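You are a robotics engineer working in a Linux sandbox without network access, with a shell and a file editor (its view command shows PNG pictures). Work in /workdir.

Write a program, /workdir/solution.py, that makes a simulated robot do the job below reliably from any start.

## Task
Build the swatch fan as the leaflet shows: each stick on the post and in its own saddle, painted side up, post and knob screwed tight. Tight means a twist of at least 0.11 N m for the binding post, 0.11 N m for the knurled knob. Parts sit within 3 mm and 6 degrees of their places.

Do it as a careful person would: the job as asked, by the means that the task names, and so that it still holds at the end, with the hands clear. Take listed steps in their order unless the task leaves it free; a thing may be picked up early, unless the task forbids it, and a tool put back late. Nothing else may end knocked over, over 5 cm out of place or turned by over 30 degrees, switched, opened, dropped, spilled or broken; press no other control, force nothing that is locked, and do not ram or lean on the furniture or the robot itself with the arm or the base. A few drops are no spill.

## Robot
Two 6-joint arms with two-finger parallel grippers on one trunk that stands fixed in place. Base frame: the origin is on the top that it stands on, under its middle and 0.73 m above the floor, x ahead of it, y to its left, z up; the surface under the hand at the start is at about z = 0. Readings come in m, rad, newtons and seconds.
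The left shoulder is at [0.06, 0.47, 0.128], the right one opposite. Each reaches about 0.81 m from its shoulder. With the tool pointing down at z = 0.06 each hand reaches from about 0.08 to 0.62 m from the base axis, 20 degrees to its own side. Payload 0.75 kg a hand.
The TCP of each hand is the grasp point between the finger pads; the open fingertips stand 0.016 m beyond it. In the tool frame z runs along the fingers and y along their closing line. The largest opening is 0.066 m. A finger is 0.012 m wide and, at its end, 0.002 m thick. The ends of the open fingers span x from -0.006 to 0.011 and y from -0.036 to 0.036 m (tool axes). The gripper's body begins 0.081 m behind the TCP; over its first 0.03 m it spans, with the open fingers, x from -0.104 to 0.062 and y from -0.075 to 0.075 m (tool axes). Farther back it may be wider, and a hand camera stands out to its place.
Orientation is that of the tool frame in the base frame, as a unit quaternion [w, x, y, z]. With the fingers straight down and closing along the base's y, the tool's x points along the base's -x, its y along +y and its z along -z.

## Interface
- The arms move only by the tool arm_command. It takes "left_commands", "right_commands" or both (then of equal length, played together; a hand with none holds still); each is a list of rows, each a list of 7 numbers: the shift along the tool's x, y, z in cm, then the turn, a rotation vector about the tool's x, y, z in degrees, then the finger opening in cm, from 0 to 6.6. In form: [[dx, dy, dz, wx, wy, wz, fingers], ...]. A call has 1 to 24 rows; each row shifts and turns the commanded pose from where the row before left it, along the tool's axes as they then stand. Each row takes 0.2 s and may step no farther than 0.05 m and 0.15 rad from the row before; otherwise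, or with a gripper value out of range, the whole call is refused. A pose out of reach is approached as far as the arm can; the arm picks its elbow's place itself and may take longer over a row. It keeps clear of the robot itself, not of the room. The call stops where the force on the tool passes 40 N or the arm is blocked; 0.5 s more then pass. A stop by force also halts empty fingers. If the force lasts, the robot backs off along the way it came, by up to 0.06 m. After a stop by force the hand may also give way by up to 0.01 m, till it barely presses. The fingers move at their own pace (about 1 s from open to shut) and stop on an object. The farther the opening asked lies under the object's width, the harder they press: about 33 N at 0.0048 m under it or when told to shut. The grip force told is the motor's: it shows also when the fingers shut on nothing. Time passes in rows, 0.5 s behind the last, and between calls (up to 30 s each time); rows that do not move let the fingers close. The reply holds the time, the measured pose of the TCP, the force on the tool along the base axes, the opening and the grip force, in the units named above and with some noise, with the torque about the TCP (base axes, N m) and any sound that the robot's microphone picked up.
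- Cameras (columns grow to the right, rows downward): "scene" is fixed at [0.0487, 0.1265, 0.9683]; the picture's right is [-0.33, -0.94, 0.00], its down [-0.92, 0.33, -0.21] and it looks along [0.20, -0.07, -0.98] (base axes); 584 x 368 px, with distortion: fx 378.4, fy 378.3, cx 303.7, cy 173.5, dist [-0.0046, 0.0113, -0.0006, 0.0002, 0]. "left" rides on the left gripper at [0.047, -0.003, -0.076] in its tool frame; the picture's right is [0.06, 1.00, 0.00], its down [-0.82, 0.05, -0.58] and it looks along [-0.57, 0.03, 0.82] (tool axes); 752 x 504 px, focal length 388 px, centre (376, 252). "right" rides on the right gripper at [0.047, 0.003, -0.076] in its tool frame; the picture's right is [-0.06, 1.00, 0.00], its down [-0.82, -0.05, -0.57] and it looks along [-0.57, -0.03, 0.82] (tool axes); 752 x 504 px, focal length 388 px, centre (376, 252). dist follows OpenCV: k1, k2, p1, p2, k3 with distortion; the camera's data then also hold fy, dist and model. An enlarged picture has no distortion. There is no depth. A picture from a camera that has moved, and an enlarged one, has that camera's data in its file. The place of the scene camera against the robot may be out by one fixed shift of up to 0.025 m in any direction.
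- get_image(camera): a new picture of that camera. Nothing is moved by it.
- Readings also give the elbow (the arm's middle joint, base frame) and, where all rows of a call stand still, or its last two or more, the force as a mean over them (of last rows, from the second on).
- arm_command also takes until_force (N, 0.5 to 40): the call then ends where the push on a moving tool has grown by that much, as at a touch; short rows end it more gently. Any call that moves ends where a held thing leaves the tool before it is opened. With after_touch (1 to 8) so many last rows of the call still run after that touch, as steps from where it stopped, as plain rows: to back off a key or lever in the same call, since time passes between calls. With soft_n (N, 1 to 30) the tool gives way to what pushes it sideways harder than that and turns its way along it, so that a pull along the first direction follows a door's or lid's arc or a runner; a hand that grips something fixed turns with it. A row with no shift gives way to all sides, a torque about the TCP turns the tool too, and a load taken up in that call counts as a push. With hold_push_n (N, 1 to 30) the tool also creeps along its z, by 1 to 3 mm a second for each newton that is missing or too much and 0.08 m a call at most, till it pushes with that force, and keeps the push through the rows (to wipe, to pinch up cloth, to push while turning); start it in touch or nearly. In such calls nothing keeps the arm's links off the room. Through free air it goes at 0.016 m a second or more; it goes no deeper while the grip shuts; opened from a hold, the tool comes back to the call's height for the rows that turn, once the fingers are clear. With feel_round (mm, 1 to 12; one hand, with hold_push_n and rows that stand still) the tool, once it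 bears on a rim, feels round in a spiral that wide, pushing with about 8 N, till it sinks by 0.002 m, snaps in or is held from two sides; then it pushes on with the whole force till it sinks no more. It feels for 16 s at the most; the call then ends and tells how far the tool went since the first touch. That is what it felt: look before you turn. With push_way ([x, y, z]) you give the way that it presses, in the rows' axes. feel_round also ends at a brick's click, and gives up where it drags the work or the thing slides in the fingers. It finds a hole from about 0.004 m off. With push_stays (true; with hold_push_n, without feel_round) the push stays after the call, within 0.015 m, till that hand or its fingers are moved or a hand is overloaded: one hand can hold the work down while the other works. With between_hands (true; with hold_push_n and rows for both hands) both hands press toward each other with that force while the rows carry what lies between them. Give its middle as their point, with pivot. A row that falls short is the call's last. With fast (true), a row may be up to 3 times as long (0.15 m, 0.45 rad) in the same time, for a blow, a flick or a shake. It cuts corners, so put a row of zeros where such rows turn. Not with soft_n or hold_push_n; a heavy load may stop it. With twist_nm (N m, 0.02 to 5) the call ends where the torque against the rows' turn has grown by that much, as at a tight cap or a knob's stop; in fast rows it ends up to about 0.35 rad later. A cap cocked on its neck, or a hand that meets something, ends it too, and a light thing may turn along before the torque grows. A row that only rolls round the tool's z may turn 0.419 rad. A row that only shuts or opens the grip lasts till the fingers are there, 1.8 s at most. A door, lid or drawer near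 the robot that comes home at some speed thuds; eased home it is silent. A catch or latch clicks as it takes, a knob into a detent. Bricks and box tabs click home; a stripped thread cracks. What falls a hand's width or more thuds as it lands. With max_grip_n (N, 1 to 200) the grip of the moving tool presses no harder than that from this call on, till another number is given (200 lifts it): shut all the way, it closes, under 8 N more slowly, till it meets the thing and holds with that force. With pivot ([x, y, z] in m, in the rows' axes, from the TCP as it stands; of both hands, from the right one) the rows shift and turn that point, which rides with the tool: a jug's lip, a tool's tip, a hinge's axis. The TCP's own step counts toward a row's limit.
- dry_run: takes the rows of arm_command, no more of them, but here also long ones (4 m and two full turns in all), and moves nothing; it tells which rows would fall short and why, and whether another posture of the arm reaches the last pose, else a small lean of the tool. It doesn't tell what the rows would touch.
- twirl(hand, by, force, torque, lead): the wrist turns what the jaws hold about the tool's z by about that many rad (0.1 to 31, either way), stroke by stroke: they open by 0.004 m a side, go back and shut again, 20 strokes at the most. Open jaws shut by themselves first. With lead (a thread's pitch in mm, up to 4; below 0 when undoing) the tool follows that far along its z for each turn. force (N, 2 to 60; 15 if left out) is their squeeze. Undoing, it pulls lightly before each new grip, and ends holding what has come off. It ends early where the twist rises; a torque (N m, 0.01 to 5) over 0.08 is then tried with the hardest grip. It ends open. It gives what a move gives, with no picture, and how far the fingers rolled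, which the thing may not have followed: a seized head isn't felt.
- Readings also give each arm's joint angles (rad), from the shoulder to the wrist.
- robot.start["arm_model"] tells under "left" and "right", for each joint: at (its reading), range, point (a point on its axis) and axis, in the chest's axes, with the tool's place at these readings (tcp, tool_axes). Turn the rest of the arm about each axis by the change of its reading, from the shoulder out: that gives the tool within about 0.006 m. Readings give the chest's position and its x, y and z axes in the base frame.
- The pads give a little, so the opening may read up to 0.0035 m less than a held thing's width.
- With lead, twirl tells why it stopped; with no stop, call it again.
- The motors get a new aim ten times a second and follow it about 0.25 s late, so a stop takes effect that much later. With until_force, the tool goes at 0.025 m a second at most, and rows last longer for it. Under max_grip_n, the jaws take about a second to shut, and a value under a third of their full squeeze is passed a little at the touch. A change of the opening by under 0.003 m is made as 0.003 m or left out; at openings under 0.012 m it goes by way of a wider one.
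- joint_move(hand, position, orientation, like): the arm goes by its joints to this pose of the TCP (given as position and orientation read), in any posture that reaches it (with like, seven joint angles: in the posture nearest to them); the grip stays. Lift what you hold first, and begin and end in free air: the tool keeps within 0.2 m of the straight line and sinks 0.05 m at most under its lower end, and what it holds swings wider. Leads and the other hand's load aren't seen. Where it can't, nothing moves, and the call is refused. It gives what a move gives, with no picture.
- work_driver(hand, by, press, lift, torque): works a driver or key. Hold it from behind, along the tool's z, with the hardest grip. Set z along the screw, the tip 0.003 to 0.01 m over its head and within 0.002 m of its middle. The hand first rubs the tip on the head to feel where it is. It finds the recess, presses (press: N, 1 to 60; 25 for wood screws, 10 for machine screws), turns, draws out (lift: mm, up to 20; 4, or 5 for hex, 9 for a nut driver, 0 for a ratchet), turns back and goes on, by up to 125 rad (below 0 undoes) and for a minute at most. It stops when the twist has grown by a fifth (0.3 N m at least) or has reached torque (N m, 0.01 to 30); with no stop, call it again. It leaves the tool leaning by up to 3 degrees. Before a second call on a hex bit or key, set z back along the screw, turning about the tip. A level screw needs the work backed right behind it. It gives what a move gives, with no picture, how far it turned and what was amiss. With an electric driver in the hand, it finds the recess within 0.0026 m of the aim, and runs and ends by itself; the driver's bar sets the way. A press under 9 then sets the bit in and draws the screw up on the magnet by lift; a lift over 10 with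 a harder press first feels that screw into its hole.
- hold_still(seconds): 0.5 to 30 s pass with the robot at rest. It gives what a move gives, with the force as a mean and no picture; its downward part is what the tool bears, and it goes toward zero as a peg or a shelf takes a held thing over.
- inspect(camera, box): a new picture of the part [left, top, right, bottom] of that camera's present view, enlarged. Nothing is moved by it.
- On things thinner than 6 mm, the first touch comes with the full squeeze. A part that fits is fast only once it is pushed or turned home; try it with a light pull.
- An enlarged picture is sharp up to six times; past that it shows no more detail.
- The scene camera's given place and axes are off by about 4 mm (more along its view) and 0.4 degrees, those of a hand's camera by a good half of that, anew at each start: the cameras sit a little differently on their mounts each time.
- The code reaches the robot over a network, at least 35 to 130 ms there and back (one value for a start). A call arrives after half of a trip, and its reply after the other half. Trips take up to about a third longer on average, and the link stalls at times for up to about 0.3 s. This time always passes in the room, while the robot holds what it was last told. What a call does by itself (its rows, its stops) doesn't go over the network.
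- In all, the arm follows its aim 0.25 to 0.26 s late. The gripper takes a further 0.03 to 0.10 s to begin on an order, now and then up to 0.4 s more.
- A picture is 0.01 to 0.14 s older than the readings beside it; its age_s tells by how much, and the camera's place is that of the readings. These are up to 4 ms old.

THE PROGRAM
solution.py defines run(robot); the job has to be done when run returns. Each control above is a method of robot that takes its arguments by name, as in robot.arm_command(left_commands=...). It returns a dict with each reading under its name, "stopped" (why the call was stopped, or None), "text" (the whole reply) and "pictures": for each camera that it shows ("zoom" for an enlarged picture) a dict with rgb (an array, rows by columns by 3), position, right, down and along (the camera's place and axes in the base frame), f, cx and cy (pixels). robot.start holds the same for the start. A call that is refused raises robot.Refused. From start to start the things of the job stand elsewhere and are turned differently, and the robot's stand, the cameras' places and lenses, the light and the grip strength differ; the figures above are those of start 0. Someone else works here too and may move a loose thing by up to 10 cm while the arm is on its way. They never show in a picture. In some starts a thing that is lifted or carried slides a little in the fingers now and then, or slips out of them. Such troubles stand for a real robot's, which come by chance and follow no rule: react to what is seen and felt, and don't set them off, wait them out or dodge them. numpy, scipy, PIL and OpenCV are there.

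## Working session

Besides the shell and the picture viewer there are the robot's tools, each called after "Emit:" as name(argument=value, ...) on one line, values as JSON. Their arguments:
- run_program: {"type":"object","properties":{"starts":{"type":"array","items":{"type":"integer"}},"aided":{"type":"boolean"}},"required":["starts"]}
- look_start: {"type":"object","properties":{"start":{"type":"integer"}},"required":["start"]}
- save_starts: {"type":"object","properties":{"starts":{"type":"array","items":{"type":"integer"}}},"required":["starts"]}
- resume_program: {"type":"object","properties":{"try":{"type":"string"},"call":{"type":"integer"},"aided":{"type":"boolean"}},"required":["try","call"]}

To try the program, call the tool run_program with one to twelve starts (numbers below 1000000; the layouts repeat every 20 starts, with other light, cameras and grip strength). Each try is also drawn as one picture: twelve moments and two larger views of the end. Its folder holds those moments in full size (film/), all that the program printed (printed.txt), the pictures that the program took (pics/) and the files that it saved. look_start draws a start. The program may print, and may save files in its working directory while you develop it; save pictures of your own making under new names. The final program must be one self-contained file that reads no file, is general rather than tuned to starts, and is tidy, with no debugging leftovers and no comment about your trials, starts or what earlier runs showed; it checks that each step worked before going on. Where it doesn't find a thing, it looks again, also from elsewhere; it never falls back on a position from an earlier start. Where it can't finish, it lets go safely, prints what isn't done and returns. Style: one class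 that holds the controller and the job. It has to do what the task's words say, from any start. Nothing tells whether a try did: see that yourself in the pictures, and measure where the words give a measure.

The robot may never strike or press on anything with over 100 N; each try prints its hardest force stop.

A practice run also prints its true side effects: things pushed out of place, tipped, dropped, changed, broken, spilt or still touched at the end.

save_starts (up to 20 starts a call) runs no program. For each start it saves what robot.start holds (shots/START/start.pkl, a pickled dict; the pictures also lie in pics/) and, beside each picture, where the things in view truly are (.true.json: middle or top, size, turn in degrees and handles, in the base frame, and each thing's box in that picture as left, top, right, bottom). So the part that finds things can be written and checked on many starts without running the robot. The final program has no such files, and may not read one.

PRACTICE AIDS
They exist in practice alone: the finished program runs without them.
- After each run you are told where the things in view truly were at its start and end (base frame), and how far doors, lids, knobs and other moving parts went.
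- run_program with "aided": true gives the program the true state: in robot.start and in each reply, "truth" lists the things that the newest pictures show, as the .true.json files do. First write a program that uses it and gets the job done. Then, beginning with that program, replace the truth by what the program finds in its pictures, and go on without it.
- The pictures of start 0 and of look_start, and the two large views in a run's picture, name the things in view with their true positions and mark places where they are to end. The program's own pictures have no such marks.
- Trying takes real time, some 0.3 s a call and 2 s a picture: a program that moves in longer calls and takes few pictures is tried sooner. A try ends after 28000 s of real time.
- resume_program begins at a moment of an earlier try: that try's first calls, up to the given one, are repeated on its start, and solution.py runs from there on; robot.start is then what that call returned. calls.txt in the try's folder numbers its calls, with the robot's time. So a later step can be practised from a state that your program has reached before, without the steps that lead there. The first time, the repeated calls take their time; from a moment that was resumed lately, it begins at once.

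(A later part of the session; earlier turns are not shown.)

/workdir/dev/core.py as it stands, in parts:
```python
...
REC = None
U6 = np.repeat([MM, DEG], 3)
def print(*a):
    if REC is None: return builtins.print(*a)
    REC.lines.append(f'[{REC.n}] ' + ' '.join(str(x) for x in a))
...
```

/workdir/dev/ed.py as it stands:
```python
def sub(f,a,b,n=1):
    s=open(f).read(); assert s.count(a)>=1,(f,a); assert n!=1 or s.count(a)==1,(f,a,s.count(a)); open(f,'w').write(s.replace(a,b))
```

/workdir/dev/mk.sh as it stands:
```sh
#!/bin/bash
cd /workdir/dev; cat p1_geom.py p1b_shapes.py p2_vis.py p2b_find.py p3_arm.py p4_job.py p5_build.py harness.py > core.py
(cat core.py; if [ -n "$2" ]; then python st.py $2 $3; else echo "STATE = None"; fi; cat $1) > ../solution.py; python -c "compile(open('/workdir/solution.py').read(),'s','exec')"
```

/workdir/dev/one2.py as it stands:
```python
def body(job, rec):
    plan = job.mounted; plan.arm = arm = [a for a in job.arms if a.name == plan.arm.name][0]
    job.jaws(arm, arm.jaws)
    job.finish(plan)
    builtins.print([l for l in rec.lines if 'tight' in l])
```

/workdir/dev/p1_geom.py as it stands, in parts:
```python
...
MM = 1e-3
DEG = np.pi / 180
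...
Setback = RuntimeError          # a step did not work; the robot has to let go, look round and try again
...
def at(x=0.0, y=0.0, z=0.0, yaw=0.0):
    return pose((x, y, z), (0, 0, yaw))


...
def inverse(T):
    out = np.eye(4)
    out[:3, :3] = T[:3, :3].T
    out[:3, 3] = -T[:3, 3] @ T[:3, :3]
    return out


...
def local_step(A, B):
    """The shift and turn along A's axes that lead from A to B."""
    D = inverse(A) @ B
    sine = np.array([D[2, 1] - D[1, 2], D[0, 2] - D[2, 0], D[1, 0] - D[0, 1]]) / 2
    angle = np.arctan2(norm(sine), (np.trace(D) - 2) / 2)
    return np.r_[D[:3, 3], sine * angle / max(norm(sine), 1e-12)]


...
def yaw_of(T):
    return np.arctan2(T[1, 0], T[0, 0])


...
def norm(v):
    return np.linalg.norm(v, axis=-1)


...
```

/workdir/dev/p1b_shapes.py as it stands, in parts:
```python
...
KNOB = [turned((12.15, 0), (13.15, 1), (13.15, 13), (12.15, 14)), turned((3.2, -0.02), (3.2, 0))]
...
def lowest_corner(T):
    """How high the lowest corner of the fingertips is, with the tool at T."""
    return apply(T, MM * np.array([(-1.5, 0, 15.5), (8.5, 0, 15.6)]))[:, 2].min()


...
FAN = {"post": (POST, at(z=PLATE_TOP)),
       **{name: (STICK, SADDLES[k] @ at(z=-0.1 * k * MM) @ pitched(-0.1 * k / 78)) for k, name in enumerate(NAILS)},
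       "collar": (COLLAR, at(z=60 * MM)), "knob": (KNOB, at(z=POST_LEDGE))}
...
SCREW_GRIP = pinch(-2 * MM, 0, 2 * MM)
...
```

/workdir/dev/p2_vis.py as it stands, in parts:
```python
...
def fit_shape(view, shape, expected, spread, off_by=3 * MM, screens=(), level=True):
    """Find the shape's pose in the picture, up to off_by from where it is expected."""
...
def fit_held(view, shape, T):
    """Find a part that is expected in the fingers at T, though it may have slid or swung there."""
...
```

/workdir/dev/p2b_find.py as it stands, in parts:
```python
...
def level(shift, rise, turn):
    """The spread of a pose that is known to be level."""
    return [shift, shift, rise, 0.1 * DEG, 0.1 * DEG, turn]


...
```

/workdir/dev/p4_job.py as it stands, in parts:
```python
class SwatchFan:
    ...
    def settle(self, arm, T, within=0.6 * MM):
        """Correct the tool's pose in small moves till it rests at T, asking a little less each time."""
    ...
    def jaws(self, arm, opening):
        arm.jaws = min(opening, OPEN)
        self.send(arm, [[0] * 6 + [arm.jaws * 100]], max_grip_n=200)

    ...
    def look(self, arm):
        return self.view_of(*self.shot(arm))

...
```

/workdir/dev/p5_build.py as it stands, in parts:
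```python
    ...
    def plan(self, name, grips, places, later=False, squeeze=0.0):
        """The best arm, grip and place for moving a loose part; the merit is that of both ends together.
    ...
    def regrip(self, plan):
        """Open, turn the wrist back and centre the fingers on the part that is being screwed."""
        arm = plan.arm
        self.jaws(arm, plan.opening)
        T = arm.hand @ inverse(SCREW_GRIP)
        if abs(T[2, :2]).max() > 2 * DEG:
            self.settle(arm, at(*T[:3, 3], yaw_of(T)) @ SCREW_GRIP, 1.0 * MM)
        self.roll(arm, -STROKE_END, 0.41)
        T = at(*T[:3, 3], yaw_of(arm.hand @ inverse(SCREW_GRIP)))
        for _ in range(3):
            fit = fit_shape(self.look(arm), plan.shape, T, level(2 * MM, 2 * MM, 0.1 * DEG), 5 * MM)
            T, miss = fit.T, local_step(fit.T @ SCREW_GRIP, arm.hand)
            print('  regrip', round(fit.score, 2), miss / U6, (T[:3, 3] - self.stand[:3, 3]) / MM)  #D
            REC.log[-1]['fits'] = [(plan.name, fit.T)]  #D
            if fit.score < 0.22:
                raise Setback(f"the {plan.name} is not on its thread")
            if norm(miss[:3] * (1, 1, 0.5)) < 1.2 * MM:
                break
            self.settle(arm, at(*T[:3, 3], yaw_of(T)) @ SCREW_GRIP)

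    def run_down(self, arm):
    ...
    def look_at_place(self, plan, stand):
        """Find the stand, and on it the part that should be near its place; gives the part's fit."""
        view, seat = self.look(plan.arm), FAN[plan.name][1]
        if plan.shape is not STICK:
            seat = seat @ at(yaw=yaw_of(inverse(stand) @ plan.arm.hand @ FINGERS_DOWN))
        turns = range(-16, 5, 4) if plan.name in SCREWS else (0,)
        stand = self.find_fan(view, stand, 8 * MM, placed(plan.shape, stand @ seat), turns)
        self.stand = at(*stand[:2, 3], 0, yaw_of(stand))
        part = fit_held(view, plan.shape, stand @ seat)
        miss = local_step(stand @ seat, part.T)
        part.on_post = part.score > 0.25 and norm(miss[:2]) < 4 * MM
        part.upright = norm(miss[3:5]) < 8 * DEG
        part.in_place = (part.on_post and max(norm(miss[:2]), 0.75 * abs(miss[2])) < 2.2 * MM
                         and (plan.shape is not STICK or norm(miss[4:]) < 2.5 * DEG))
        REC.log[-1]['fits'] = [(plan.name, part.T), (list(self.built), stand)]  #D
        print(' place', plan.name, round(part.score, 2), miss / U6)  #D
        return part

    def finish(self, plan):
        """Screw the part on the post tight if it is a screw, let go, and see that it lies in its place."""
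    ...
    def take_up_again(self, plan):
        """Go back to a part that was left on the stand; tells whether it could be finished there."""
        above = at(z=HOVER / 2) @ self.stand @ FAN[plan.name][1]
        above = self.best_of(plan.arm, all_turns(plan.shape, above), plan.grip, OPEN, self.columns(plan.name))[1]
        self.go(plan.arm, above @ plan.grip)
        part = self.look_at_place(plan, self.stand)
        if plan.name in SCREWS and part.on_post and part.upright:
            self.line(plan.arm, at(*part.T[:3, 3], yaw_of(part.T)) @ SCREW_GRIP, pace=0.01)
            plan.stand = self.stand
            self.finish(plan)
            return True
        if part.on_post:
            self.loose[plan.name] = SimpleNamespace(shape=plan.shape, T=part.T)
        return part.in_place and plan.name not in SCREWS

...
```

```bash
cd /workdir/dev; cat p4_job.py
```

```text
class SwatchFan:
    """Controls both arms and builds the fan."""

    def __init__(self, robot):
        self.robot = robot
        self.troubles = Setback, robot.Refused, ValueError, LookupError, cv2.error
        self.arms = [make_arm(name, robot.start) for name in ("left", "right")]
        self.stand = None
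        self.loose, self.built, self.unseen = {}, [], list(NAILS)
        self.carried = self.mounted = self.last_taken = None
        self.must_survey = False
        self.marks, self.clutter, self.ledges, self.leaflets = np.zeros((0, 2)), [], [], []
        self.chance = np.random.default_rng(0)
        self.note(robot.start)

    # -------------------------------------------------------------- readings and moves

    def note(self, reply):
        """Take in a reply's readings; the fine reading of the pose sharpens those of the joints."""
        for arm in self.arms:
            q = np.array(reply[arm.name + "_joint angles"])[JOINTS]
            w, x, y, z = reply[arm.name + "_orientation"]
            read = pose(reply[arm.name + "_position"], Rotation.from_quat([x, y, z, w]).as_rotvec())
            T, jacobian, _ = chain(arm, q)
            weighted = jacobian.T * np.repeat([36, 1], 3)
            arm.q = q + np.linalg.solve(weighted @ jacobian + np.eye(6), weighted @ base_step(T, read))
            arm.hand = true_pose(arm, arm.q)
            arm.opening, arm.twist = reply[arm.name + "_opening"], reply[arm.name + "_ft_torque"][2]
        return reply

    def send(self, arm, rows, **options):
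        """Play the rows; tells why the robot stopped short of their end, or None."""
        for first in range(0, len(rows), 24):
            reply = self.note(self.robot.arm_command(**{arm.name + "_commands": rows[first:first + 24]}, **options))
            if any(w in reply['text'].split('truth')[0] for w in ('thud', 'crack', 'click', 'sound', 'heard')): print('  SOUND', [l for l in reply['text'].split('\n') if not l.startswith(('left', 'right', 'time', 'chest', 'truth'))])  #D
            stop = f"the {arm.name} arm fell short" if "out of reach" in reply["text"] else reply["stopped"]
            if stop:
                print('  stop:', stop[:75], reply[arm.name + "_ft_force"], reply[arm.name + "_ft_torque"], [l for l in reply['text'].split('\n') if 'out of reach' in l])  #D
                arm.aim = arm.q
                self.reset_aim(arm)
                if "left the tool" in stop:
                    raise Setback("a part has slipped out of the fingers")
                if "fell short" in stop or not {"until_force", "twist_nm"} & set(options):
                    arm.snags.append(arm.hand)
                    raise Setback(stop)
                return stop
        return None

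    @staticmethod
    def aim_for(arm, q, way=0):
        """The joint aim that brings the arm to rest at q when its joints come from this way."""
        torque = chain(arm, q)[2]
        return q + (FRICTION + LOAD_FRICTION * abs(torque)) * way - SOFTNESS * torque

    def reset_aim(self, arm, q=None):
        """Tell the robot outright what it should aim at, so that rows start from a known pose."""
        aim = self.aim_for(arm, arm.q if q is None else q)
        T = chain(arm, aim)[0]
        x, y, z, w = Rotation.from_matrix(T[:3, :3]).as_quat().tolist()
        with suppress(self.robot.Refused):
            self.note(self.robot.joint_move(hand=arm.name, position=T[:3, 3].tolist(), orientation=[w, x, y, z],
                                            like=np.insert(aim, 2, 0).tolist()))
            arm.aim = aim

    def drive(self, arm, postures, pace=0.04, **options):
        """Move the joints through these postures, making up for their friction and sag.

        A slow move first takes up the joints' slack, so that they all set off together."""
        ways = np.clip(np.diff([arm.q, *postures], axis=0) / 0.002, -1, 1)
        aims = [self.aim_for(arm, q, way) for q, way in zip(postures, ways)]
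        taut = self.aim_for(arm, arm.q, ways[0]) if pace < 0.015 and not options else arm.aim
        rows = rows_between(arm, [arm.aim, taut], 0.04) * (taut is not arm.aim) + rows_between(arm, [taut, *aims], pace)
        arm.aim = aims[-1]
        return self.send(arm, rows, **options)

    def line(self, arm, T, pace=0.02, **options):
        """Move the tool to T along a straight line."""
        step, start = base_step(arm.hand, T), arm.hand
        count = int(max(norm(step[:3]) / 0.01, norm(step[3:]) / 0.1)) + 1
        postures = [arm.q]
        for share in np.arange(1, count + 1) / count:
            between = pose(start[:3, 3] + share * step[:3], share * step[3:]) @ pose(-start[:3, 3]) @ start
            postures.append(posture_for(arm, between, postures[-1]))
            if postures[-1] is None:
                raise Setback(f"the {arm.name} arm cannot reach along a line")
        return self.drive(arm, postures[1:], pace, **options)

    def passing(self, arm, T, q, crossing):
        """The posture near q for the tool at T; in crossing the table it is raised and drawn in to pass tall things."""
        columns = np.array([TRUNK, *self.leaflets, *self.clutter])
        load = columns_round(self.carried.shape, self.carried.held) if self.carried else ()
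        inwards = (arm.points[0, :2] - T[:2, 3]) / gap(arm.points[0], T[:3, 3])
        options = []
        for way in np.arange(0, 0.25, 0.02):
            moved = at(*inwards * max(way - 0.04, 0), min(way, 0.04)) @ T
            posture = posture_for(arm, moved, q)
            if posture is not None and abs(posture - q).max() < 1:
                room = room_for_hand(moved, arm.opening, columns, load)
                if room > 25 * MM or not crossing:
                    return posture
                options.append(SimpleNamespace(score=room - way / 10, q=posture))
        return best(options).q if options else q

    def travel(self, arm, goal):
        """Go to this posture with the tool on a straight line where that is free, turning it as the joints allow."""
        start, end = arm.hand[:3, 3], true_pose(arm, goal)[:3, 3]
        count = int(norm(end - start) / 0.06 + abs(goal - arm.q).max() / 0.6) + 1
        postures = []
        for share in np.arange(1, count) / count:
            q = arm.q + share * (goal - arm.q)
            T = true_pose(arm, q)
            T[:3, 3] = start + share * (end - start)
            postures.append(self.passing(arm, T, q, min(start[2], end[2]) > CLEAR_HEIGHT - 0.02))
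        return self.drive(arm, postures + [goal])

    @staticmethod
    def above(arm, q, height=CLEAR_HEIGHT):
        """The posture that has the tool as at q but up at this height, drawn in if it is out of reach there."""
        T = true_pose(arm, q)
        T[2, 3] = max(T[2, 3], height)
        inwards = np.r_[arm.points[0, :2] - T[:2, 3], 0]
        postures = (posture_for(arm, pose(share * inwards) @ T, q) for share in np.arange(0, 0.3, 0.02))
        return next((posture for posture in postures if posture is not None), q)

    def rise(self, arm):
        if arm.hand[2, 3] < CLEAR_HEIGHT - 0.01:
            self.travel(arm, self.above(arm, arm.q))

    def go(self, arm, T):
        """Bring the tool to T from above, with the other arm out of the way."""
        goal = posture_for(arm, T)
        if goal is None:
            raise Setback(f"the {arm.name} arm cannot reach the place")
        self.park(self.arms[arm is self.arms[0]])
        self.rise(arm)
        self.travel(arm, self.above(arm, goal))
        if T[2, 3] < CLEAR_HEIGHT:
            self.travel(arm, goal)
        if norm(arm.hand[:3, 3] - T[:3, 3]) > 0.025:
            raise Setback(f"the {arm.name} arm fell short")
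        self.reset_aim(arm)

    def settle(self, arm, T, within=0.6 * MM):
        """Correct the tool's pose in small moves till it rests at T, asking a little less each time."""
        for tolerance in within * (1 + np.arange(10) / 8):
            miss = base_step(arm.hand, T)
            if norm(miss * (1, 1, 0.6, 0.05, 0.05, 0.05)) < tolerance:
                return
            self.line(arm, T)
            arm.aim = arm.aim - 0.3 * np.linalg.solve(chain(arm, arm.q)[1], base_step(arm.hand, T))

    def touch_down(self, arm, T, force=9):
        """Go down towards T till something stops the tool.

        The joints' friction can feel like a touch, so a stop far above T is tried again with more force."""
        for _ in range(5):
            before = arm.hand[2, 3]
            if not self.line(arm, T, pace=0.002, until_force=force):
                return
            if before - arm.hand[2, 3] < 0.7 * MM:
                if arm.hand[2, 3] - T[2, 3] < 14 * MM or force > 14:
                    return
                force += 7

    def roll(self, arm, goal, step, lead=0.0, **options):
        """Turn the tool about its own axis till the wrist is at this angle, advancing by lead in each turn."""
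        angle = goal - arm.spin * arm.aim[5]
        count, advance = int(abs(angle) / step) + 1, lead * angle / (2 * np.pi)
        T, jacobian, _ = chain(arm, arm.aim)
        arm.aim = arm.aim + np.linalg.solve(jacobian, np.r_[advance * T[:3, 2], angle * T[:3, 2]])
        if options: print('  roll', round(angle, 2), 'from', round(arm.q[5], 2))  #D
        row = [0, 0, advance * 100 / count, 0, 0, angle / count / DEG, arm.jaws * 100]
        return self.send(arm, [row] * count, **options)

    def jaws(self, arm, opening):
        arm.jaws = min(opening, OPEN)
        self.send(arm, [[0] * 6 + [arm.jaws * 100]], max_grip_n=200)

    def shot(self, arm):
        """A new picture from the arm's camera, with the readings that tell where that was."""
        return arm, self.robot.get_image(camera=arm.name)["pictures"][arm.name], arm.q, arm.opening

    def look(self, arm):
        return self.view_of(*self.shot(arm))

    @staticmethod
    def view_of(arm, picture, q, opening):
        hand = true_pose(arm, q)
        camera, fingers = hand @ arm.mount, [apply(hand, outline) for outline in both_fingers(FINGER_OUTLINE, opening)]
        trunk = apply(at(yaw=np.arctan2(camera[1, 3], camera[0, 3])), TRUNK_OUTLINE)
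        return make_view(picture, camera, [*fingers, trunk])

    def park(self, arm):
        home = hand_pose((0.25, 0.42 * arm.side, 0.3), 0)
        if norm(arm.hand[:3, 3] - home[:3, 3]) > 0.03:
            self.rise(arm)
            with suppress(Setback):
                self.travel(arm, posture_for(arm, home))
            if norm(arm.hand[:3, 3] - home[:3, 3]) > 0.03:
                self.reset_aim(arm, posture_for(arm, home))
            if norm(arm.hand[:3, 3] - home[:3, 3]) > 0.03:
                raise Setback(f"the {arm.name} arm cannot get out of the way")

    # -------------------------------------------------------------- calibration

    def survey_poses(self, arm):
        """Postures high over the table from which the hand's camera sees it all, a little different each time."""
        dx, dy = self.chance.uniform(-0.03, 0.03, 2) * self.must_survey
        plan = [(0.24, 0.17, -90), (0.2, 0.3, -90), (0.16, 0.2, 0), (0.3, 0.24, 0), (0.2, 0.14, 60),
                (0.34, 0.32, -90), (0.09, 0.23, -120), (0.2, 0.2, -150), (0.34, 0.2, 180), (0.22, 0.29, 150)]
        return [posture_for(arm, hand_pose((x + dx, (y + dy) * arm.side, 0.3), yaw * DEG * arm.side, -20 * DEG))
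                for x, y, yaw in plan]

    def shots_from(self, arm, postures):
        """Takes a picture from each of these postures in turn."""
        self.park(self.arms[arm is self.arms[0]])
        self.rise(arm)
        for q in postures:
            if q is not None:
                self.travel(arm, q)
                yield self.shot(arm)

    @staticmethod
    def find_mount(arm, shots):
        """Find where the camera really sits on the hand, from the fingers' edges in its pictures."""
        found = []
        for _, picture, _, opening in shots:
            edges = along_lines(np.concatenate(both_fingers(FINGER_EDGES, opening)), 0.7 * MM)
            view = make_view(picture, np.eye(4), [])
            fit = fit_edges(view, inverse(arm.mount), edges, inverse(arm.mount), [2.5 * MM] * 3 + [0.15 * DEG] * 3,
                            (12, 8, 5, 3, 2, 1.5, 1, 0.7))
            found.append(local_step(arm.mount, inverse(fit.T)))
        arm.mount = nudged(arm.mount, np.median(found, 0))

    def learn_faults(self, sightings):
        """Fit both arms' faults and the stand's place to where the cameras have seen the stand."""
        size = len(FAULT_SIZES)

        def misses(x):
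            out = [x[:-3]]
            for arm, q, seen in sightings:
                faults = FAULT_SIZES * x[:size] if arm is self.arms[0] else FAULT_SIZES * x[size:-3]
                miss = local_step(at(x[-3], x[-2], 0, x[-1]), true_pose(arm, q, faults) @ arm.mount @ seen)
                miss = miss / np.repeat([0.5 * MM, 0.15 * DEG], 3) / max(1, norm(seen[:3, 3]) / 0.2) ** 1.5
                out.append(miss / (1 + miss @ miss / 50) ** 0.25)
            return np.concatenate(out)

        guess = np.r_[np.concatenate([arm.faults / FAULT_SIZES for arm in self.arms]),
                      self.stand[:2, 3], yaw_of(self.stand)]
        x = least_squares(misses, guess, x_scale=np.r_[np.ones(2 * size), 0.01, 0.01, 0.02], ftol=1e-3, max_nfev=12).x
        self.stand = at(x[-3], x[-2], 0, x[-1])
        for arm, faults in zip(self.arms, np.split(x[:-3], 2)):
            arm.faults = FAULT_SIZES * faults
            arm.hand = true_pose(arm, arm.q)

    def stand_poses(self, arm, count=9):
        """Postures, as unlike each other as can be, from which the camera looks at the stand."""
        middle = apply(self.stand, (0.03, 0, 0.02))
        choice = []
        angles = np.random.default_rng(0).uniform((-125, 0.13, -20, -12), (125, 0.19, 28, 12), (150, 4))
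        for yaw, height, lean, roll in angles:
            T = hand_pose((0, 0, height), yaw * DEG, lean * DEG) @ pose(turn=(roll * DEG, 0, 0))
            camera = T @ arm.mount
            sight = camera[:3, :3] @ (0, 0.08, 1)
            T[:3, 3] += middle - camera[:3, 3] - sight * (middle[2] - camera[2, 3]) / sight[2]
            hand = apply(T, [(0, 0, 0), (0, 0, -0.2)])
            clear = norm(hand[:, :2]).min() > 0.16 and hand[:, 0].max() < middle[0] + 0.06
            if clear and norm(T[:3, 3] - middle) < 0.26:
                choice.append(posture_for(arm, T))
        choice = np.array([q for q in choice if q is not None]).reshape(-1, 6)
        chosen = [arm.q]
        for _ in range(min(count, len(choice))):
            unlike = norm((choice[:, None] - chosen) * [1, 1, 1, 2, 1, 0.6]).min(1)
            chosen.append(choice[unlike.argmax()])
        return sorted(chosen[1:], key=lambda q: q[5])

    def sight_stand(self, arm, q):
        """Look at the stand from this posture; gives the fit."""
        self.travel(arm, q)
        view = self.look(arm)
        fit = hunt_stand(view, self.stand)
        print(arm.name, round(fit.score, 2), fit.count, (local_step(self.stand, fit.T) / np.repeat([MM, DEG], 3)).round(1))  #D
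        fit.seen = inverse(view.camera) @ fit.T
        return fit

    def first_sighting(self, shots):
        """Search the pictures for the stand; gives the arm, its posture, and the stand's pose as the camera saw it."""
        for arm, picture, q, opening in shots:
            view = self.view_of(arm, picture, q, opening)
            rough = [fit_shape(view, STAND, T, [30 * MM] * 3 + [10 * DEG] * 3, 20 * MM, level=False)
                     for T in scan(table_map([view], PLATE_TOP, 4 * MM), STAND[:1], np.arange(0, 360, 6) * DEG, 4)]
            fit = hunt_stand(view, best(rough).T) if rough else None
            print('first', arm.name, [round(r.score, 2) for r in rough], fit.score, fit.count)  #D
            if fit and fit.score > 0.45 and fit.count > 150:
                if self.stand is None:
                    self.stand = at(*fit.T[:2, 3], 0, yaw_of(fit.T))
                return arm, q, inverse(view.camera) @ fit.T
        raise Setback("the stand is nowhere to be seen")

    def calibrate(self):
        """Find the stand, learn from it how far the arms' readings are out, and then map the table."""
        self.stand = None
        for arm in self.arms:
            arm.faults = np.zeros(len(FAULT_SIZES))
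            self.reset_aim(arm)
            self.park(arm)
        sightings, survey, ahead = [], [], []
        for arm in self.arms:
            shots = list(self.shots_from(arm, self.survey_poses(arm)))
            survey += shots
            self.find_mount(arm, shots)
            sightings.append(self.first_sighting(shots))
            self.learn_faults(sightings)
            for q in self.stand_poses(arm):
                fit = self.sight_stand(arm, q)
                if fit.score > 0.45:
                    sightings.append((arm, arm.q, fit.seen))
                    self.learn_faults(sightings)
            ahead += self.shots_from(arm, [posture_for(arm, hand_pose((0.3, y * arm.side, 0.3), 0, 25 * DEG))
                                           for y in (0.1, 0.2, 0.3)])
            self.park(arm)
            if sum(sighting[0] is arm for sighting in sightings) < 5:
                raise Setback(f"the {arm.name} camera has lost sight of the stand")
        fit = self.sight_stand(*sightings[1][:2])
        if fit.score < 0.45 or norm(local_step(self.stand, fit.T)[:3]) > 8 * MM:
            raise Setback("the stand has been moved")
        self.leaflets = find_leaflets(self.view_of(*shot) for shot in survey + ahead)
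        self.take_stock([self.view_of(*shot) for shot in survey])
        self.ledges = [(*apply(part.T, (x * MM, y * MM, 0))[:2], 3.5 * MM, 13 * MM) for part in self.loose.values()
                       if on_rest(part.T) for x in range(14, 103, 11) for y in (-9, 9)]
```

```bash
cd /workdir/dev; cat p1_geom.py p1b_shapes.py head.txt final.py
```

```text
from contextlib import suppress
from itertools import combinations, product
from types import SimpleNamespace

import cv2
import numpy as np
from scipy.optimize import least_squares, linear_sum_assignment
from scipy.spatial import ConvexHull, cKDTree
from scipy.spatial.transform import Rotation

MM = 1e-3
DEG = np.pi / 180
OPEN = 66 * MM
JAW_ROOM = 14 * MM              # the fingers open this much wider than a part
STRAIGHTEST_ELBOW = 33 * DEG
STRAIGHTEST_WRIST = 12 * DEG
CLEAR_HEIGHT = 0.125            # the tool crosses the table no lower than this
HOVER = 50 * MM                 # a part is looked at from this far above its grip
GOOD_PLAN = 20                  # a plan of less merit is weighed against moving the part first
STROKE_END = 2.6                # the wrist's angle at either end of a screwing stroke
LEAD = 1.1 * MM                 # the threads' advance in one turn
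TIGHT = 0.18                    # the twist in N m at which screwing ends,
JUST_TIGHT = 0.125              # and the least that will do if the fingers keep slipping before that
LIGHT_GRIP = 4                  # with this grip in N a stick can swing between the fingers
ATTEMPTS = 6                    # a step is given up after so many setbacks

Setback = RuntimeError          # a step did not work; the robot has to let go, look round and try again


# ------------------------------------------------------------------ poses (4 x 4 matrices)

def pose(place=(0, 0, 0), turn=(0, 0, 0)):
    """The pose with this place and this rotation vector."""
    T = np.eye(4)
    T[:3, :3] = cv2.Rodrigues(np.array(turn, float))[0]
    T[:3, 3] = place
    return T


def at(x=0.0, y=0.0, z=0.0, yaw=0.0):
    return pose((x, y, z), (0, 0, yaw))


def pitched(angle):
    return pose(turn=(0, angle, 0))


def from_axes(place, axes):
    T = pose(place)
    T[:3, :3] = Rotation.from_matrix(np.array(axes, float).T).as_matrix()
    return T


def inverse(T):
    out = np.eye(4)
    out[:3, :3] = T[:3, :3].T
    out[:3, 3] = -T[:3, 3] @ T[:3, :3]
    return out


def apply(T, points):
    return np.asarray(points) @ T[:3, :3].T + T[:3, 3]


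def nudged(T, step):
    """T shifted and turned along its own axes."""
    return T @ pose(step[:3], step[3:])


def local_step(A, B):
    """The shift and turn along A's axes that lead from A to B."""
    D = inverse(A) @ B
    sine = np.array([D[2, 1] - D[1, 2], D[0, 2] - D[2, 0], D[1, 0] - D[0, 1]]) / 2
    angle = np.arctan2(norm(sine), (np.trace(D) - 2) / 2)
    return np.r_[D[:3, 3], sine * angle / max(norm(sine), 1e-12)]


def base_step(A, B):
    """The shift and turn along the base's axes that lead from A to B."""
    return (local_step(A, B).reshape(2, 3) @ A[:3, :3].T).ravel()


def yaw_of(T):
    return np.arctan2(T[1, 0], T[0, 0])


def unrolled(T):
    """T turned about its x till its y is level."""
    return at(*T[:3, 3], yaw_of(T)) @ pitched(-np.arcsin(T[2, 0]))


def wrapped(angle):
    return (angle + np.pi) % (2 * np.pi) - np.pi


def norm(v):
    return np.linalg.norm(v, axis=-1)


def cross(a, b):
    return a[..., [1, 2, 0]] * b[..., [2, 0, 1]] - a[..., [2, 0, 1]] * b[..., [1, 2, 0]]


FINGERS_DOWN = pitched(np.pi)


def hand_pose(place, yaw, lean=0.0):
    """Fingers down, the camera looking towards yaw; with lean the fingers point that way too."""
    return at(*place, yaw) @ pitched(-lean) @ FINGERS_DOWN


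# ------------------------------------------------------------------ shapes (lists of convex solids)

def solid(corners):
    """The convex hull of these corners (mm), with its faces and the two faces at each edge."""
    corners = np.array(corners, float) * MM
    hull = ConvexHull(corners)
    planes = hull.equations
    edges = np.array([[*np.delete(triangle, k), face, other]
                      for face, (triangle, others) in enumerate(zip(hull.simplices, hull.neighbors))
                      for k, other in enumerate(others)
                      if other > face and planes[face, :3] @ planes[other, :3] < 0.9999])
    sides = planes[edges[:, 2:]]
    distinct = np.unique(np.round(planes, 5) + 0.0, axis=0, return_index=True)[1]
    return SimpleNamespace(ends=corners[edges[:, :2]], sides=sides, planes=planes[distinct],
                           sharp=(sides[:, 0, :3] * sides[:, 1, :3]).sum(1) < 0.9, frame=np.eye(4))


def placed(shape, T):
    return [SimpleNamespace(**{**vars(part), "frame": T @ part.frame}) for part in shape]


def prism(outline, low, high):
    return solid([(x, y, z) for z in (low, high) for x, y in outline])


def circle(radius, count=24):
    angles = np.arange(count) * 2 * np.pi / count
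    return radius * np.c_[np.cos(angles), np.sin(angles)]


def turned(*profile):
    """A round solid from its (radius, height) pairs."""
    return solid([(x, y, z) for radius, z in profile for x, y in circle(radius)])


PLATE_TOP, STUD_TOP, POST_LEDGE, POST_TOP, REST_TOP = MM * np.array([12, 20, 71, 80, 15])
LEAFLET_TOP, LEAFLET_LEAN = 0.265, 0.53             # a leaflet leans back by this share of its height
SADDLES = [at(z=(24 + 3.1 * k) * MM, yaw=(77 - 14 * k) * DEG) for k in range(12)]


def stand_shape():
    """A half-round plate with the stud at the origin and twelve forked saddles round its rim."""
    rim = [(x, y) for x, y in circle(87.8, 72) if x > -1]
    shape = [prism(rim + [(-27.8, 87.8), (-27.8, -87.8)], 0, 12), turned((3, 12), (3, 18.5), (2, 20))]
    for saddle in SADDLES:
        parts = [prism([(r, t) for r in (74.6, 82.5) for t in (-8.85, 8.85)], 12 - saddle[2, 3] / MM, 0)]
        cheek = (6.2, 0), (6.2, 3.2), (8.5, 6.1), (8.85, 6.1), (8.85, 0)
        parts += [solid([(r, side * t, z) for r in (74.6, 82.5) for t, z in cheek]) for side in (-1, 1)]
        shape += placed(parts, saddle)
    return shape


def stick_shape():
    """The ring's hole is at the origin, the underside at z = 0 and the nail along x."""
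    oval = np.sign(circle(1)) * abs(circle(1)) ** np.where(circle(1)[:, :1] > 0, 0.73, 0.54) * (19, 8.6)
    layers = (109, 1, 1.6), (109, 0.94, 3.7), (104, 0.5, 5.2)
    nail = solid([(middle + x * size, y * size, z) for middle, size, z in layers for x, y in oval])
    nail.sharp[:] = False
    seam = prism([(x, y) for x in (4.6, 9.5) for y in (-5.4, 5.4)], 2, 3.3)
    seam.ends, seam.sides, seam.sharp = seam.ends[:0], seam.sides[:0], seam.sharp[:0]
    return [turned((8.1, 0), (8.1, 3)), turned((3.74, 3), (3.74, 3.02)), seam, nail,
            prism([(x, y) for x in (6, 91.5) for y in (-5.66, 5.66)], 0, 3)]


STAND, STICK = stand_shape(), stick_shape()
POST = [turned((11.5, 0), (12.5, 1), (12.5, 11), (11.5, 12)), turned((3, 12), (3, 61)),
        turned((2.9, 61), (2.9, 66.7), (1.8, 68))]
COLLAR = [turned((11.1, 0), (11.1, 9)), turned((3.7, 9), (3.7, 9.02))]
KNOB = [turned((12.15, 0), (13.15, 1), (13.15, 13), (12.15, 14)), turned((3.2, -0.02), (3.2, 0))]
LYING = at(z=14.2 * MM) @ pitched(99.8 * DEG)       # the post on its side, its tip towards x
LYING_POST = placed(POST, LYING)
WHEELS = {name: placed(shape, at(z=radius * MM) @ pitched(np.pi / 2) @ at(z=-middle * MM))   # on the rim, top towards x
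          for name, shape, radius, middle in (("collar", COLLAR, 11.1, 4.5), ("knob", KNOB, 13.15, 7))}
FINGERTIP = pose((2.5 * MM, 0, 15.6 * MM))

# A finger's visible edges and its whole outline, in the tool frame, with the jaws shut.
FINGER_EDGES = MM * np.array([[(14.39, 12.12, -10.48), (9.36, 0.14, 15.44)],
                              [(5.8, -0.05, 15.7), (-1.5, -0.17, 15.41)],
                              [(-1.38, -0.05, 14.39), (-15.55, 3.89, -24.93)]])
FINGER_OUTLINE = MM * np.array([(18, 60, -30), (17.4, 18, -23.6), (8.5, 0.3, 15.7), (-2.4, -0.2, 15.4),
                                (-20.9, 5.5, -41.2), (-20, 60, -40)])
TRUNK_OUTLINE = MM * np.vstack([np.linspace((0, 40, 10), (0, 22, 260)), np.linspace((0, -22, 260), (0, -40, 10))])


def lowest_corner(T):
    """How high the lowest corner of the fingertips is, with the tool at T."""
    return apply(T, MM * np.array([(-1.5, 0, 15.5), (8.5, 0, 15.6)]))[:, 2].min()


def both_fingers(points, opening):
    return [(points + [0, opening / 2, 0]) * [1, side, 1] for side in (-1, 1)]


# The nails in the leaflet's order, lowest first: how light, how red and how blue each is beside its stick.
NAILS = {"red": (-0.54, 0.7, 0.01), "orange": (-0.26, 0.43, -0.31), "yellow": (-0.28, 0.07, -0.69),
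         "green": (-0.34, -0.5, -0.32), "teal": (-0.41, -0.66, 0.06), "blue": (-0.32, -0.2, 0.51),
         "purple": (-0.39, 0.31, 0.59), "pink": (-0.1, 0.39, 0.27), "brown": (-0.58, 0.4, -0.19),
         "grey": (-0.13, -0.13, 0.14), "white": (0.0, -0.02, 0.05), "black": (-0.77, -0.04, 0.13)}

# Every part in the order of building: its shape and its place on the stand.
FAN = {"post": (POST, at(z=PLATE_TOP)),
       **{name: (STICK, SADDLES[k] @ at(z=-0.1 * k * MM) @ pitched(-0.1 * k / 78)) for k, name in enumerate(NAILS)},
       "collar": (COLLAR, at(z=60 * MM)), "knob": (KNOB, at(z=POST_LEDGE))}
SCREWS = "post", "knob"
NAIL_POINTS = MM * np.array([(x, y, 4.5) for x in range(98, 123, 3) for y in range(-4, 5, 2)])


# ------------------------------------------------------------------ grips (poses of the tool in a part's frame)

def pinch(x, lean, height, yaw=0.0):
    """The grip with the fingertips at x and their lowest corner at this height."""
    T = hand_pose((x, 0, 0), yaw, lean) @ inverse(FINGERTIP)
    return at(z=height - lowest_corner(T)) @ T


SCREW_GRIP = pinch(-2 * MM, 0, 2 * MM)


def round_grips(leans):
    return [(abs(lean) / 5, pinch(0, lean * DEG, 1.5 * MM)) for lean in leans]


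def on_rest(T):
    """Whether a stick's ring juts out over its rest, level or tipped up."""
    return abs(T[2, 3] - REST_TOP) < 5 * MM or T[2, 3] > REST_TOP and T[2, 0] < -5 * DEG


def aslant(T):
    """Whether a stick leans on something."""
    return T[2, 2] < np.cos(12 * DEG)


def stick_grips(resting, places=(0,), most_lean=24):
    """Grips across a stick, so many mm from its hole.

    On its rest the fingertips can go below it; on the table a leaning hand takes it near its lowest corner."""
    grips = []
    for x, yaw, lean in product(places, (0, np.pi), sorted(range(-most_lean, most_lean + 1, 12), key=abs)):
        if resting:
            drawback, grip = abs(lean) / 5, pinch(x * MM, lean * DEG, (-3.5 - abs(lean) / 24) * MM, yaw)
        else:
            corner = 2 * np.sign(lean) * np.cos(yaw)
            drawback, grip = (lean / 6) ** 2, pinch((x + corner) * MM, lean * DEG, 0.2 * MM, yaw)
        grips.append((drawback + yaw + x / 15, grip))
    return grips


# The tool's way, in a stick's frame, that swings the stick past upright and then trails its nail over the table.
TURN_OVER = [at(x * MM, 0, z * MM) @ pitched(turn * DEG) @ pinch(3.3 * MM, -35 * DEG, 0.2 * MM, np.pi)
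             for x, z, turn in ((0, 0, 0), (0, 90, 30), (5, 135, 70), (18, 135, 105),
                                (18, 127, 105), (62, 113, 105), (96, 90, 92), (124, 58, 78), (138, 25, 65))]
# Poses from which the camera sees all of a stick.
STICK_VIEWS = [(lean / 5, pinch((64 - 30 * np.cos(yaw)) * MM, lean * DEG, HOVER, yaw))
               for yaw in np.arange(4) * np.pi / 2 for lean in (0, 20)]


def width_in(shape, grip):
    """How wide a part of this shape is where the grip holds it."""
    if shape is STICK:
        return MM * (11.3 if 10 * MM < (grip @ FINGERTIP)[0, 3] < 90 * MM else 16.5)
    return MM * (6 if shape is LYING_POST else 22 if shape is COLLAR else 25)


def all_turns(shape, T):
    """The poses that are as good as T for a part of this shape."""
    if shape is STICK:
        return [unrolled(T)]
    is_round = shape is POST or shape is COLLAR or shape is KNOB
    return [T @ at(yaw=yaw * DEG) for yaw in range(0, 360, 20)] if is_round else [T]
"""Builds the swatch fan: binding post, twelve sticks, spacer collar and knurled knob.

The hand cameras do all the finding, by fitting the parts' known outlines to the pictures. The arms' readings are
first calibrated on the stand. Each part is then lined up by sight, eased over the post, and checked in its place;
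after a setback the table is searched anew and the step is tried again.
"""
import re, ast
parts = 'p1_geom p1b_shapes p2_vis p2b_find p3_arm p4_job p5_build'.split()
src = open('head.txt').read() + ''.join(open(p + '.py').read() for p in parts)
src = '\n'.join(l for l in src.split('\n') if not l.rstrip().endswith('#D'))
src = src.replace('if self.stand is not None or self.persist(self.calibrate):', 'if self.persist(self.calibrate):')
src = src.rstrip('\n') + '\n\n\ndef run(robot):\n    SwatchFan(robot).build()\n'
src = re.sub(r'\n{4,}', '\n\n\n', src)
open('../solution.py', 'w').write(src)
tree = ast.parse(src)
for w in 'REC', 'U6', 'traceback', 'mark(', '#D', 'truth', 'open(':
    if w in src: print('LEFT', w)
words = re.findall(r'[A-Za-z_]\w*', src)
for n in ast.walk(tree):
    name = n.name if isinstance(n, (ast.FunctionDef, ast.ClassDef)) else n.id if isinstance(n, ast.Name) else n.attr if isinstance(n, ast.Attribute) and isinstance(n.ctx, ast.Store) else n.arg if isinstance(n, ast.arg) else None
    if name and words.count(name) < 2: print('once', name, n.lineno)
L = src.split('\n'); print(len(L), 'lines; over 120:', sum(len(l) > 120 for l in L), 'max', max(map(len, L)))
```

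```bash
cd /workdir/dev; mkdir -p bak9; cp p1_geom.py p1b_shapes.py p2_vis.py p2b_find.py p3_arm.py p4_job.py p5_build.py bak9/
python - <<'E'
from ed import sub
f='p5_build.py'
sub(f,'''        """Open, turn the wrist back and centre the fingers on the part that is being screwed."""
        arm = plan.arm
        self.jaws(arm, plan.opening)
        T = arm.hand @ inverse(SCREW_GRIP)
''','''        """Open, turn the wrist back and centre the fingers on the part that is being screwed, well down its sides."""
        arm, lowest = plan.arm, (plan.stand @ FAN[plan.name][1])[2, 3] - (plan.shape is KNOB) * 2 * MM
        self.jaws(arm, plan.opening)
        T, height = arm.hand @ inverse(SCREW_GRIP), (arm.hand @ plan.held)[2, 3]
''')
sub(f,'''        T = at(*T[:3, 3], yaw_of(arm.hand @ inverse(SCREW_GRIP)))
        for _ in range(3):
            fit = fit_shape(self.look(arm), plan.shape, T, level(2 * MM, 2 * MM, 0.1 * DEG), 5 * MM)
            T, miss = fit.T, local_step(fit.T @ SCREW_GRIP, arm.hand)
            print('  regrip', round(fit.score, 2), miss / U6, (T[:3, 3] - self.stand[:3, 3]) / MM)  #D
            REC.log[-1]['fits'] = [(plan.name, fit.T)]  #D
            if fit.score < 0.22:
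                raise Setback(f"the {plan.name} is not on its thread")
            if norm(miss[:3] * (1, 1, 0.5)) < 1.2 * MM:
                break
            self.settle(arm, at(*T[:3, 3], yaw_of(T)) @ SCREW_GRIP)
''','''        T = at(*T[:2, 3], height, yaw_of(arm.hand @ inverse(SCREW_GRIP)))
        for _ in range(3):
            fit = fit_shape(self.look(arm), plan.shape, T, level(2 * MM, 2 * MM, 0.1 * DEG), 5 * MM)
            T = fit.T
            grip = at(*T[:2, 3], max(T[2, 3] - 2.5 * MM, lowest), yaw_of(T)) @ SCREW_GRIP
            print('  regrip', round(fit.score, 2), local_step(grip, arm.hand) / U6, (T[:3, 3] - self.stand[:3, 3]) / MM, 'tips', round((lowest_corner(arm.hand) - (plan.stand @ FAN[plan.name][1])[2, 3]) / MM, 1))  #D
            REC.log[-1]['fits'] = [(plan.name, fit.T)]  #D
            if fit.score < 0.22:
                raise Setback(f"the {plan.name} is not on its thread")
            if norm(local_step(grip, arm.hand)[:3] * (1, 1, 0.8)) < 1.2 * MM:
                break
            self.settle(arm, grip)
        plan.held = inverse(arm.hand) @ T
''')
sub(f,'''        part = fit_held(view, plan.shape, stand @ seat)
        miss = local_step(stand @ seat, part.T)
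''','''        part = fit_held(view, plan.shape, stand @ seat)
        plan.stand, miss = stand, local_step(stand @ seat, part.T)
''')
sub(f,'''            plan.stand = self.stand
            self.finish(plan)
''','''            plan.held = inverse(SCREW_GRIP)
            self.finish(plan)
''')
E
python mkm.py one2.py 055_start1006:post_on 055_start1004:post_on 055_start1006:knob_on 055_start1000:knob_on 055_start1002:post_on; ls ../runs | tail -20; cat t28.py
```

```text
055_start1006 155
055_start1004 163
055_start1006 881
055_start1000 873
055_start1002 190
cal0
cal1
cal10
cal11
cal12
cal13
cal14
cal15
cal16
cal17
cal18
cal19
cal2
cal3
cal4
cal5
cal6
cal7
cal8
cal9
from dl import *
d=load(sys.argv[1]); a,b=int(sys.argv[2]),int(sys.argv[3])
for e in d['log'][a-1:b]:
    r=e['reply']
    if 'time' not in r: continue
    h=e['args'].get('hand') or ('left' if 'left_commands' in e['args'] else 'right')
    t=r.get('truth') or []
    x=[(a['name'][-4:],np.round(np.array(a['centre'])*1e3).astype(int).tolist(),a.get('yaw'),a.get('tilt')) for a in t if a['name'] in('fan stand','knurled knob','binding post') and (a['name']!='knurled knob' or a['centre'][2]>0.05)]
    print(e['n'],len(e['args'].get(h+'_commands',[])),'q6',r[h+'_joint angles'][6],(np.array(r[h+'_position'])*1e3).round(1),'tz',r[h+'_ft_torque'][2],r[h+'_opening'],r[h+'_finger_force'],(r['stopped'] or '')[11:40],x)
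```

Emit:
resume_program(try="055_start1006", call=155, aided=true)

```text
start 1006: the program ran to its end; ended at 480 s after 185 calls; force stops 0; side effects: none; picture: runs/061_start1006/film.png
truly, at the start (base frame, m): swatch stick middle [0.201, -0.225, 0.018], turned -80.0 degrees; swatch stick middle [0.211, 0.254, 0.018], turned 90.0 degrees; swatch stick middle [0.305, -0.207, 0.018], turned -80.0 degrees; swatch stick middle [0.106, 0.253, 0.018], turned 90.0 degrees; swatch stick middle [0.13, -0.237, 0.018], turned -82.0 degrees; swatch stick middle [0.245, 0.255, 0.018], turned 91.0 degrees; swatch stick middle [0.234, -0.219, 0.018], turned -82.0 degrees; swatch stick middle [0.14, 0.253, 0.018], turned 91.0 degrees; swatch stick middle [0.166, -0.231, 0.018], turned -81.0 degrees; swatch stick middle [0.279, 0.255, 0.018], turned 92.0 degrees; swatch stick middle [0.174, 0.254, 0.018], turned 92.0 degrees; swatch stick middle [0.269, -0.213, 0.018], turned -81.0 degrees; spacer collar middle [0.334, -0.004, 0.005], turned 18.0 degrees; binding post middle [0.354, 0.344, 0.009], turned -67.0 degrees; knurled knob middle [0.126, -0.11, 0.007], turned -10.0 degrees; leaflet middle [0.533, -0.076, 0.133], turned -85.0 degrees
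truly, at the end (base frame, m): swatch stick middle [0.201, -0.225, 0.018], turned -80.0 degrees; swatch stick middle [0.305, -0.207, 0.018], turned -80.0 degrees; swatch stick middle [0.106, 0.253, 0.018], turned 90.0 degrees; swatch stick middle [0.13, -0.237, 0.018], turned -82.0 degrees; swatch stick middle [0.245, 0.255, 0.018], turned 91.0 degrees; swatch stick middle [0.234, -0.219, 0.018], turned -82.0 degrees; swatch stick middle [0.14, 0.253, 0.018], turned 91.0 degrees; swatch stick middle [0.166, -0.231, 0.018], turned -81.0 degrees; swatch stick middle [0.279, 0.255, 0.018], turned 92.0 degrees; swatch stick middle [0.174, 0.254, 0.018], turned 92.0 degrees; swatch stick middle [0.269, -0.213, 0.018], turned -81.0 degrees; spacer collar middle [0.334, -0.004, 0.005], turned 18.0 degrees; binding post middle [0.193, 0.018, 0.046], turned 61.0 degrees; knurled knob middle [0.126, -0.11, 0.007], turned -10.0 degrees; fan stand middle [0.223, 0.017, 0.032], turned -92.0 degrees; stick rest middle [0.193, 0.252, 0.008], turned -89.0 degrees
['[40]   not tight [-0.03 -0.05 -0.01 -0.03 -0.01  0.01  0.07  0.01  0.02  0.   -0.01 -0.01  0.01  0.03 -0.01  0.04]', '[96]   not tight [0.09 0.15 0.13 0.14 0.18 0.14 0.11 0.18 0.15 0.12 0.09 0.18 0.06 0.17 0.08 0.04]', '[127]   not tight [0.11 0.15 0.09 0.12 0.04 0.09 0.12 0.14 0.15 0.09 0.14 0.07 0.16 0.04 0.12 0.05]', '[154]   not tight [0.11 0.1  0.09 0.11 0.16 0.19 0.09 0.18 0.15 0.21 0.12 0.15 0.1  0.15 0.03 0.11]', '[181]   not tight [0.07 0.1  0.13 0.08 0.07 0.08 0.05 0.13 0.07 0.06 0.11 0.11 0.11 0.09 0.08 0.07]']
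built 0 ['red', 'orange', 'yellow', 'green', 'teal', 'blue', 'purple', 'pink', 'brown', 'grey', 'white', 'black'] [] calls 185 cpu 2 MB 176
```

Emit:
resume_program(try="055_start1004", call=163, aided=true)

```text
start 1004: the program ran to its end; ended at 395 s after 93 calls; force stops 0; side effects: fan post is still touched; picture: runs/062_start1004/film.png
truly, at the start (base frame, m): swatch stick middle [0.126, -0.192, 0.018], turned -102.0 degrees; swatch stick middle [0.206, 0.25, 0.018], turned 75.0 degrees; swatch stick middle [0.228, -0.216, 0.018], turned -102.0 degrees; swatch stick middle [0.104, 0.274, 0.018], turned 75.0 degrees; swatch stick middle [0.056, -0.176, 0.018], turned -104.0 degrees; swatch stick middle [0.239, 0.242, 0.018], turned 76.0 degrees; swatch stick middle [0.158, -0.2, 0.018], turned -104.0 degrees; swatch stick middle [0.137, 0.266, 0.018], turned 76.0 degrees; swatch stick middle [0.091, -0.184, 0.018], turned -103.0 degrees; swatch stick middle [0.272, 0.234, 0.018], turned 77.0 degrees; swatch stick middle [0.17, 0.258, 0.018], turned 77.0 degrees; swatch stick middle [0.193, -0.208, 0.018], turned -103.0 degrees; spacer collar middle [0.333, -0.222, 0.005], turned -15.0 degrees; binding post middle [0.442, 0.293, 0.008], turned 151.0 degrees; knurled knob middle [0.357, -0.046, 0.007], turned 59.0 degrees; leaflet middle [0.497, 0.004, 0.133], turned -92.0 degrees
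truly, at the end (base frame, m): swatch stick middle [0.126, -0.192, 0.018], turned -102.0 degrees; swatch stick middle [0.206, 0.25, 0.018], turned 75.0 degrees; swatch stick middle [0.228, -0.216, 0.018], turned -102.0 degrees; swatch stick middle [0.104, 0.274, 0.018], turned 75.0 degrees; swatch stick middle [0.056, -0.176, 0.018], turned -104.0 degrees; swatch stick middle [0.239, 0.242, 0.018], turned 76.0 degrees; swatch stick middle [0.158, -0.2, 0.018], turned -104.0 degrees; swatch stick middle [0.137, 0.266, 0.018], turned 76.0 degrees; swatch stick middle [0.091, -0.184, 0.018], turned -103.0 degrees; swatch stick middle [0.272, 0.234, 0.018], turned 77.0 degrees; swatch stick middle [0.17, 0.258, 0.018], turned 77.0 degrees; swatch stick middle [0.193, -0.208, 0.018], turned -103.0 degrees; spacer collar middle [0.333, -0.222, 0.005], turned -15.0 degrees; binding post middle [0.189, 0.025, 0.046], turned -29.0 degrees; knurled knob middle [0.357, -0.046, 0.007], turned 59.0 degrees; fan stand middle [0.218, 0.021, 0.032], turned -97.0 degrees
lipped out of the fingers")
RuntimeError: a part has slipped out of the fingers

built 0 ['red', 'orange', 'yellow', 'green', 'teal', 'blue', 'purple', 'pink', 'brown', 'grey', 'white', 'black'] [] calls 93 cpu 1 MB 197
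```

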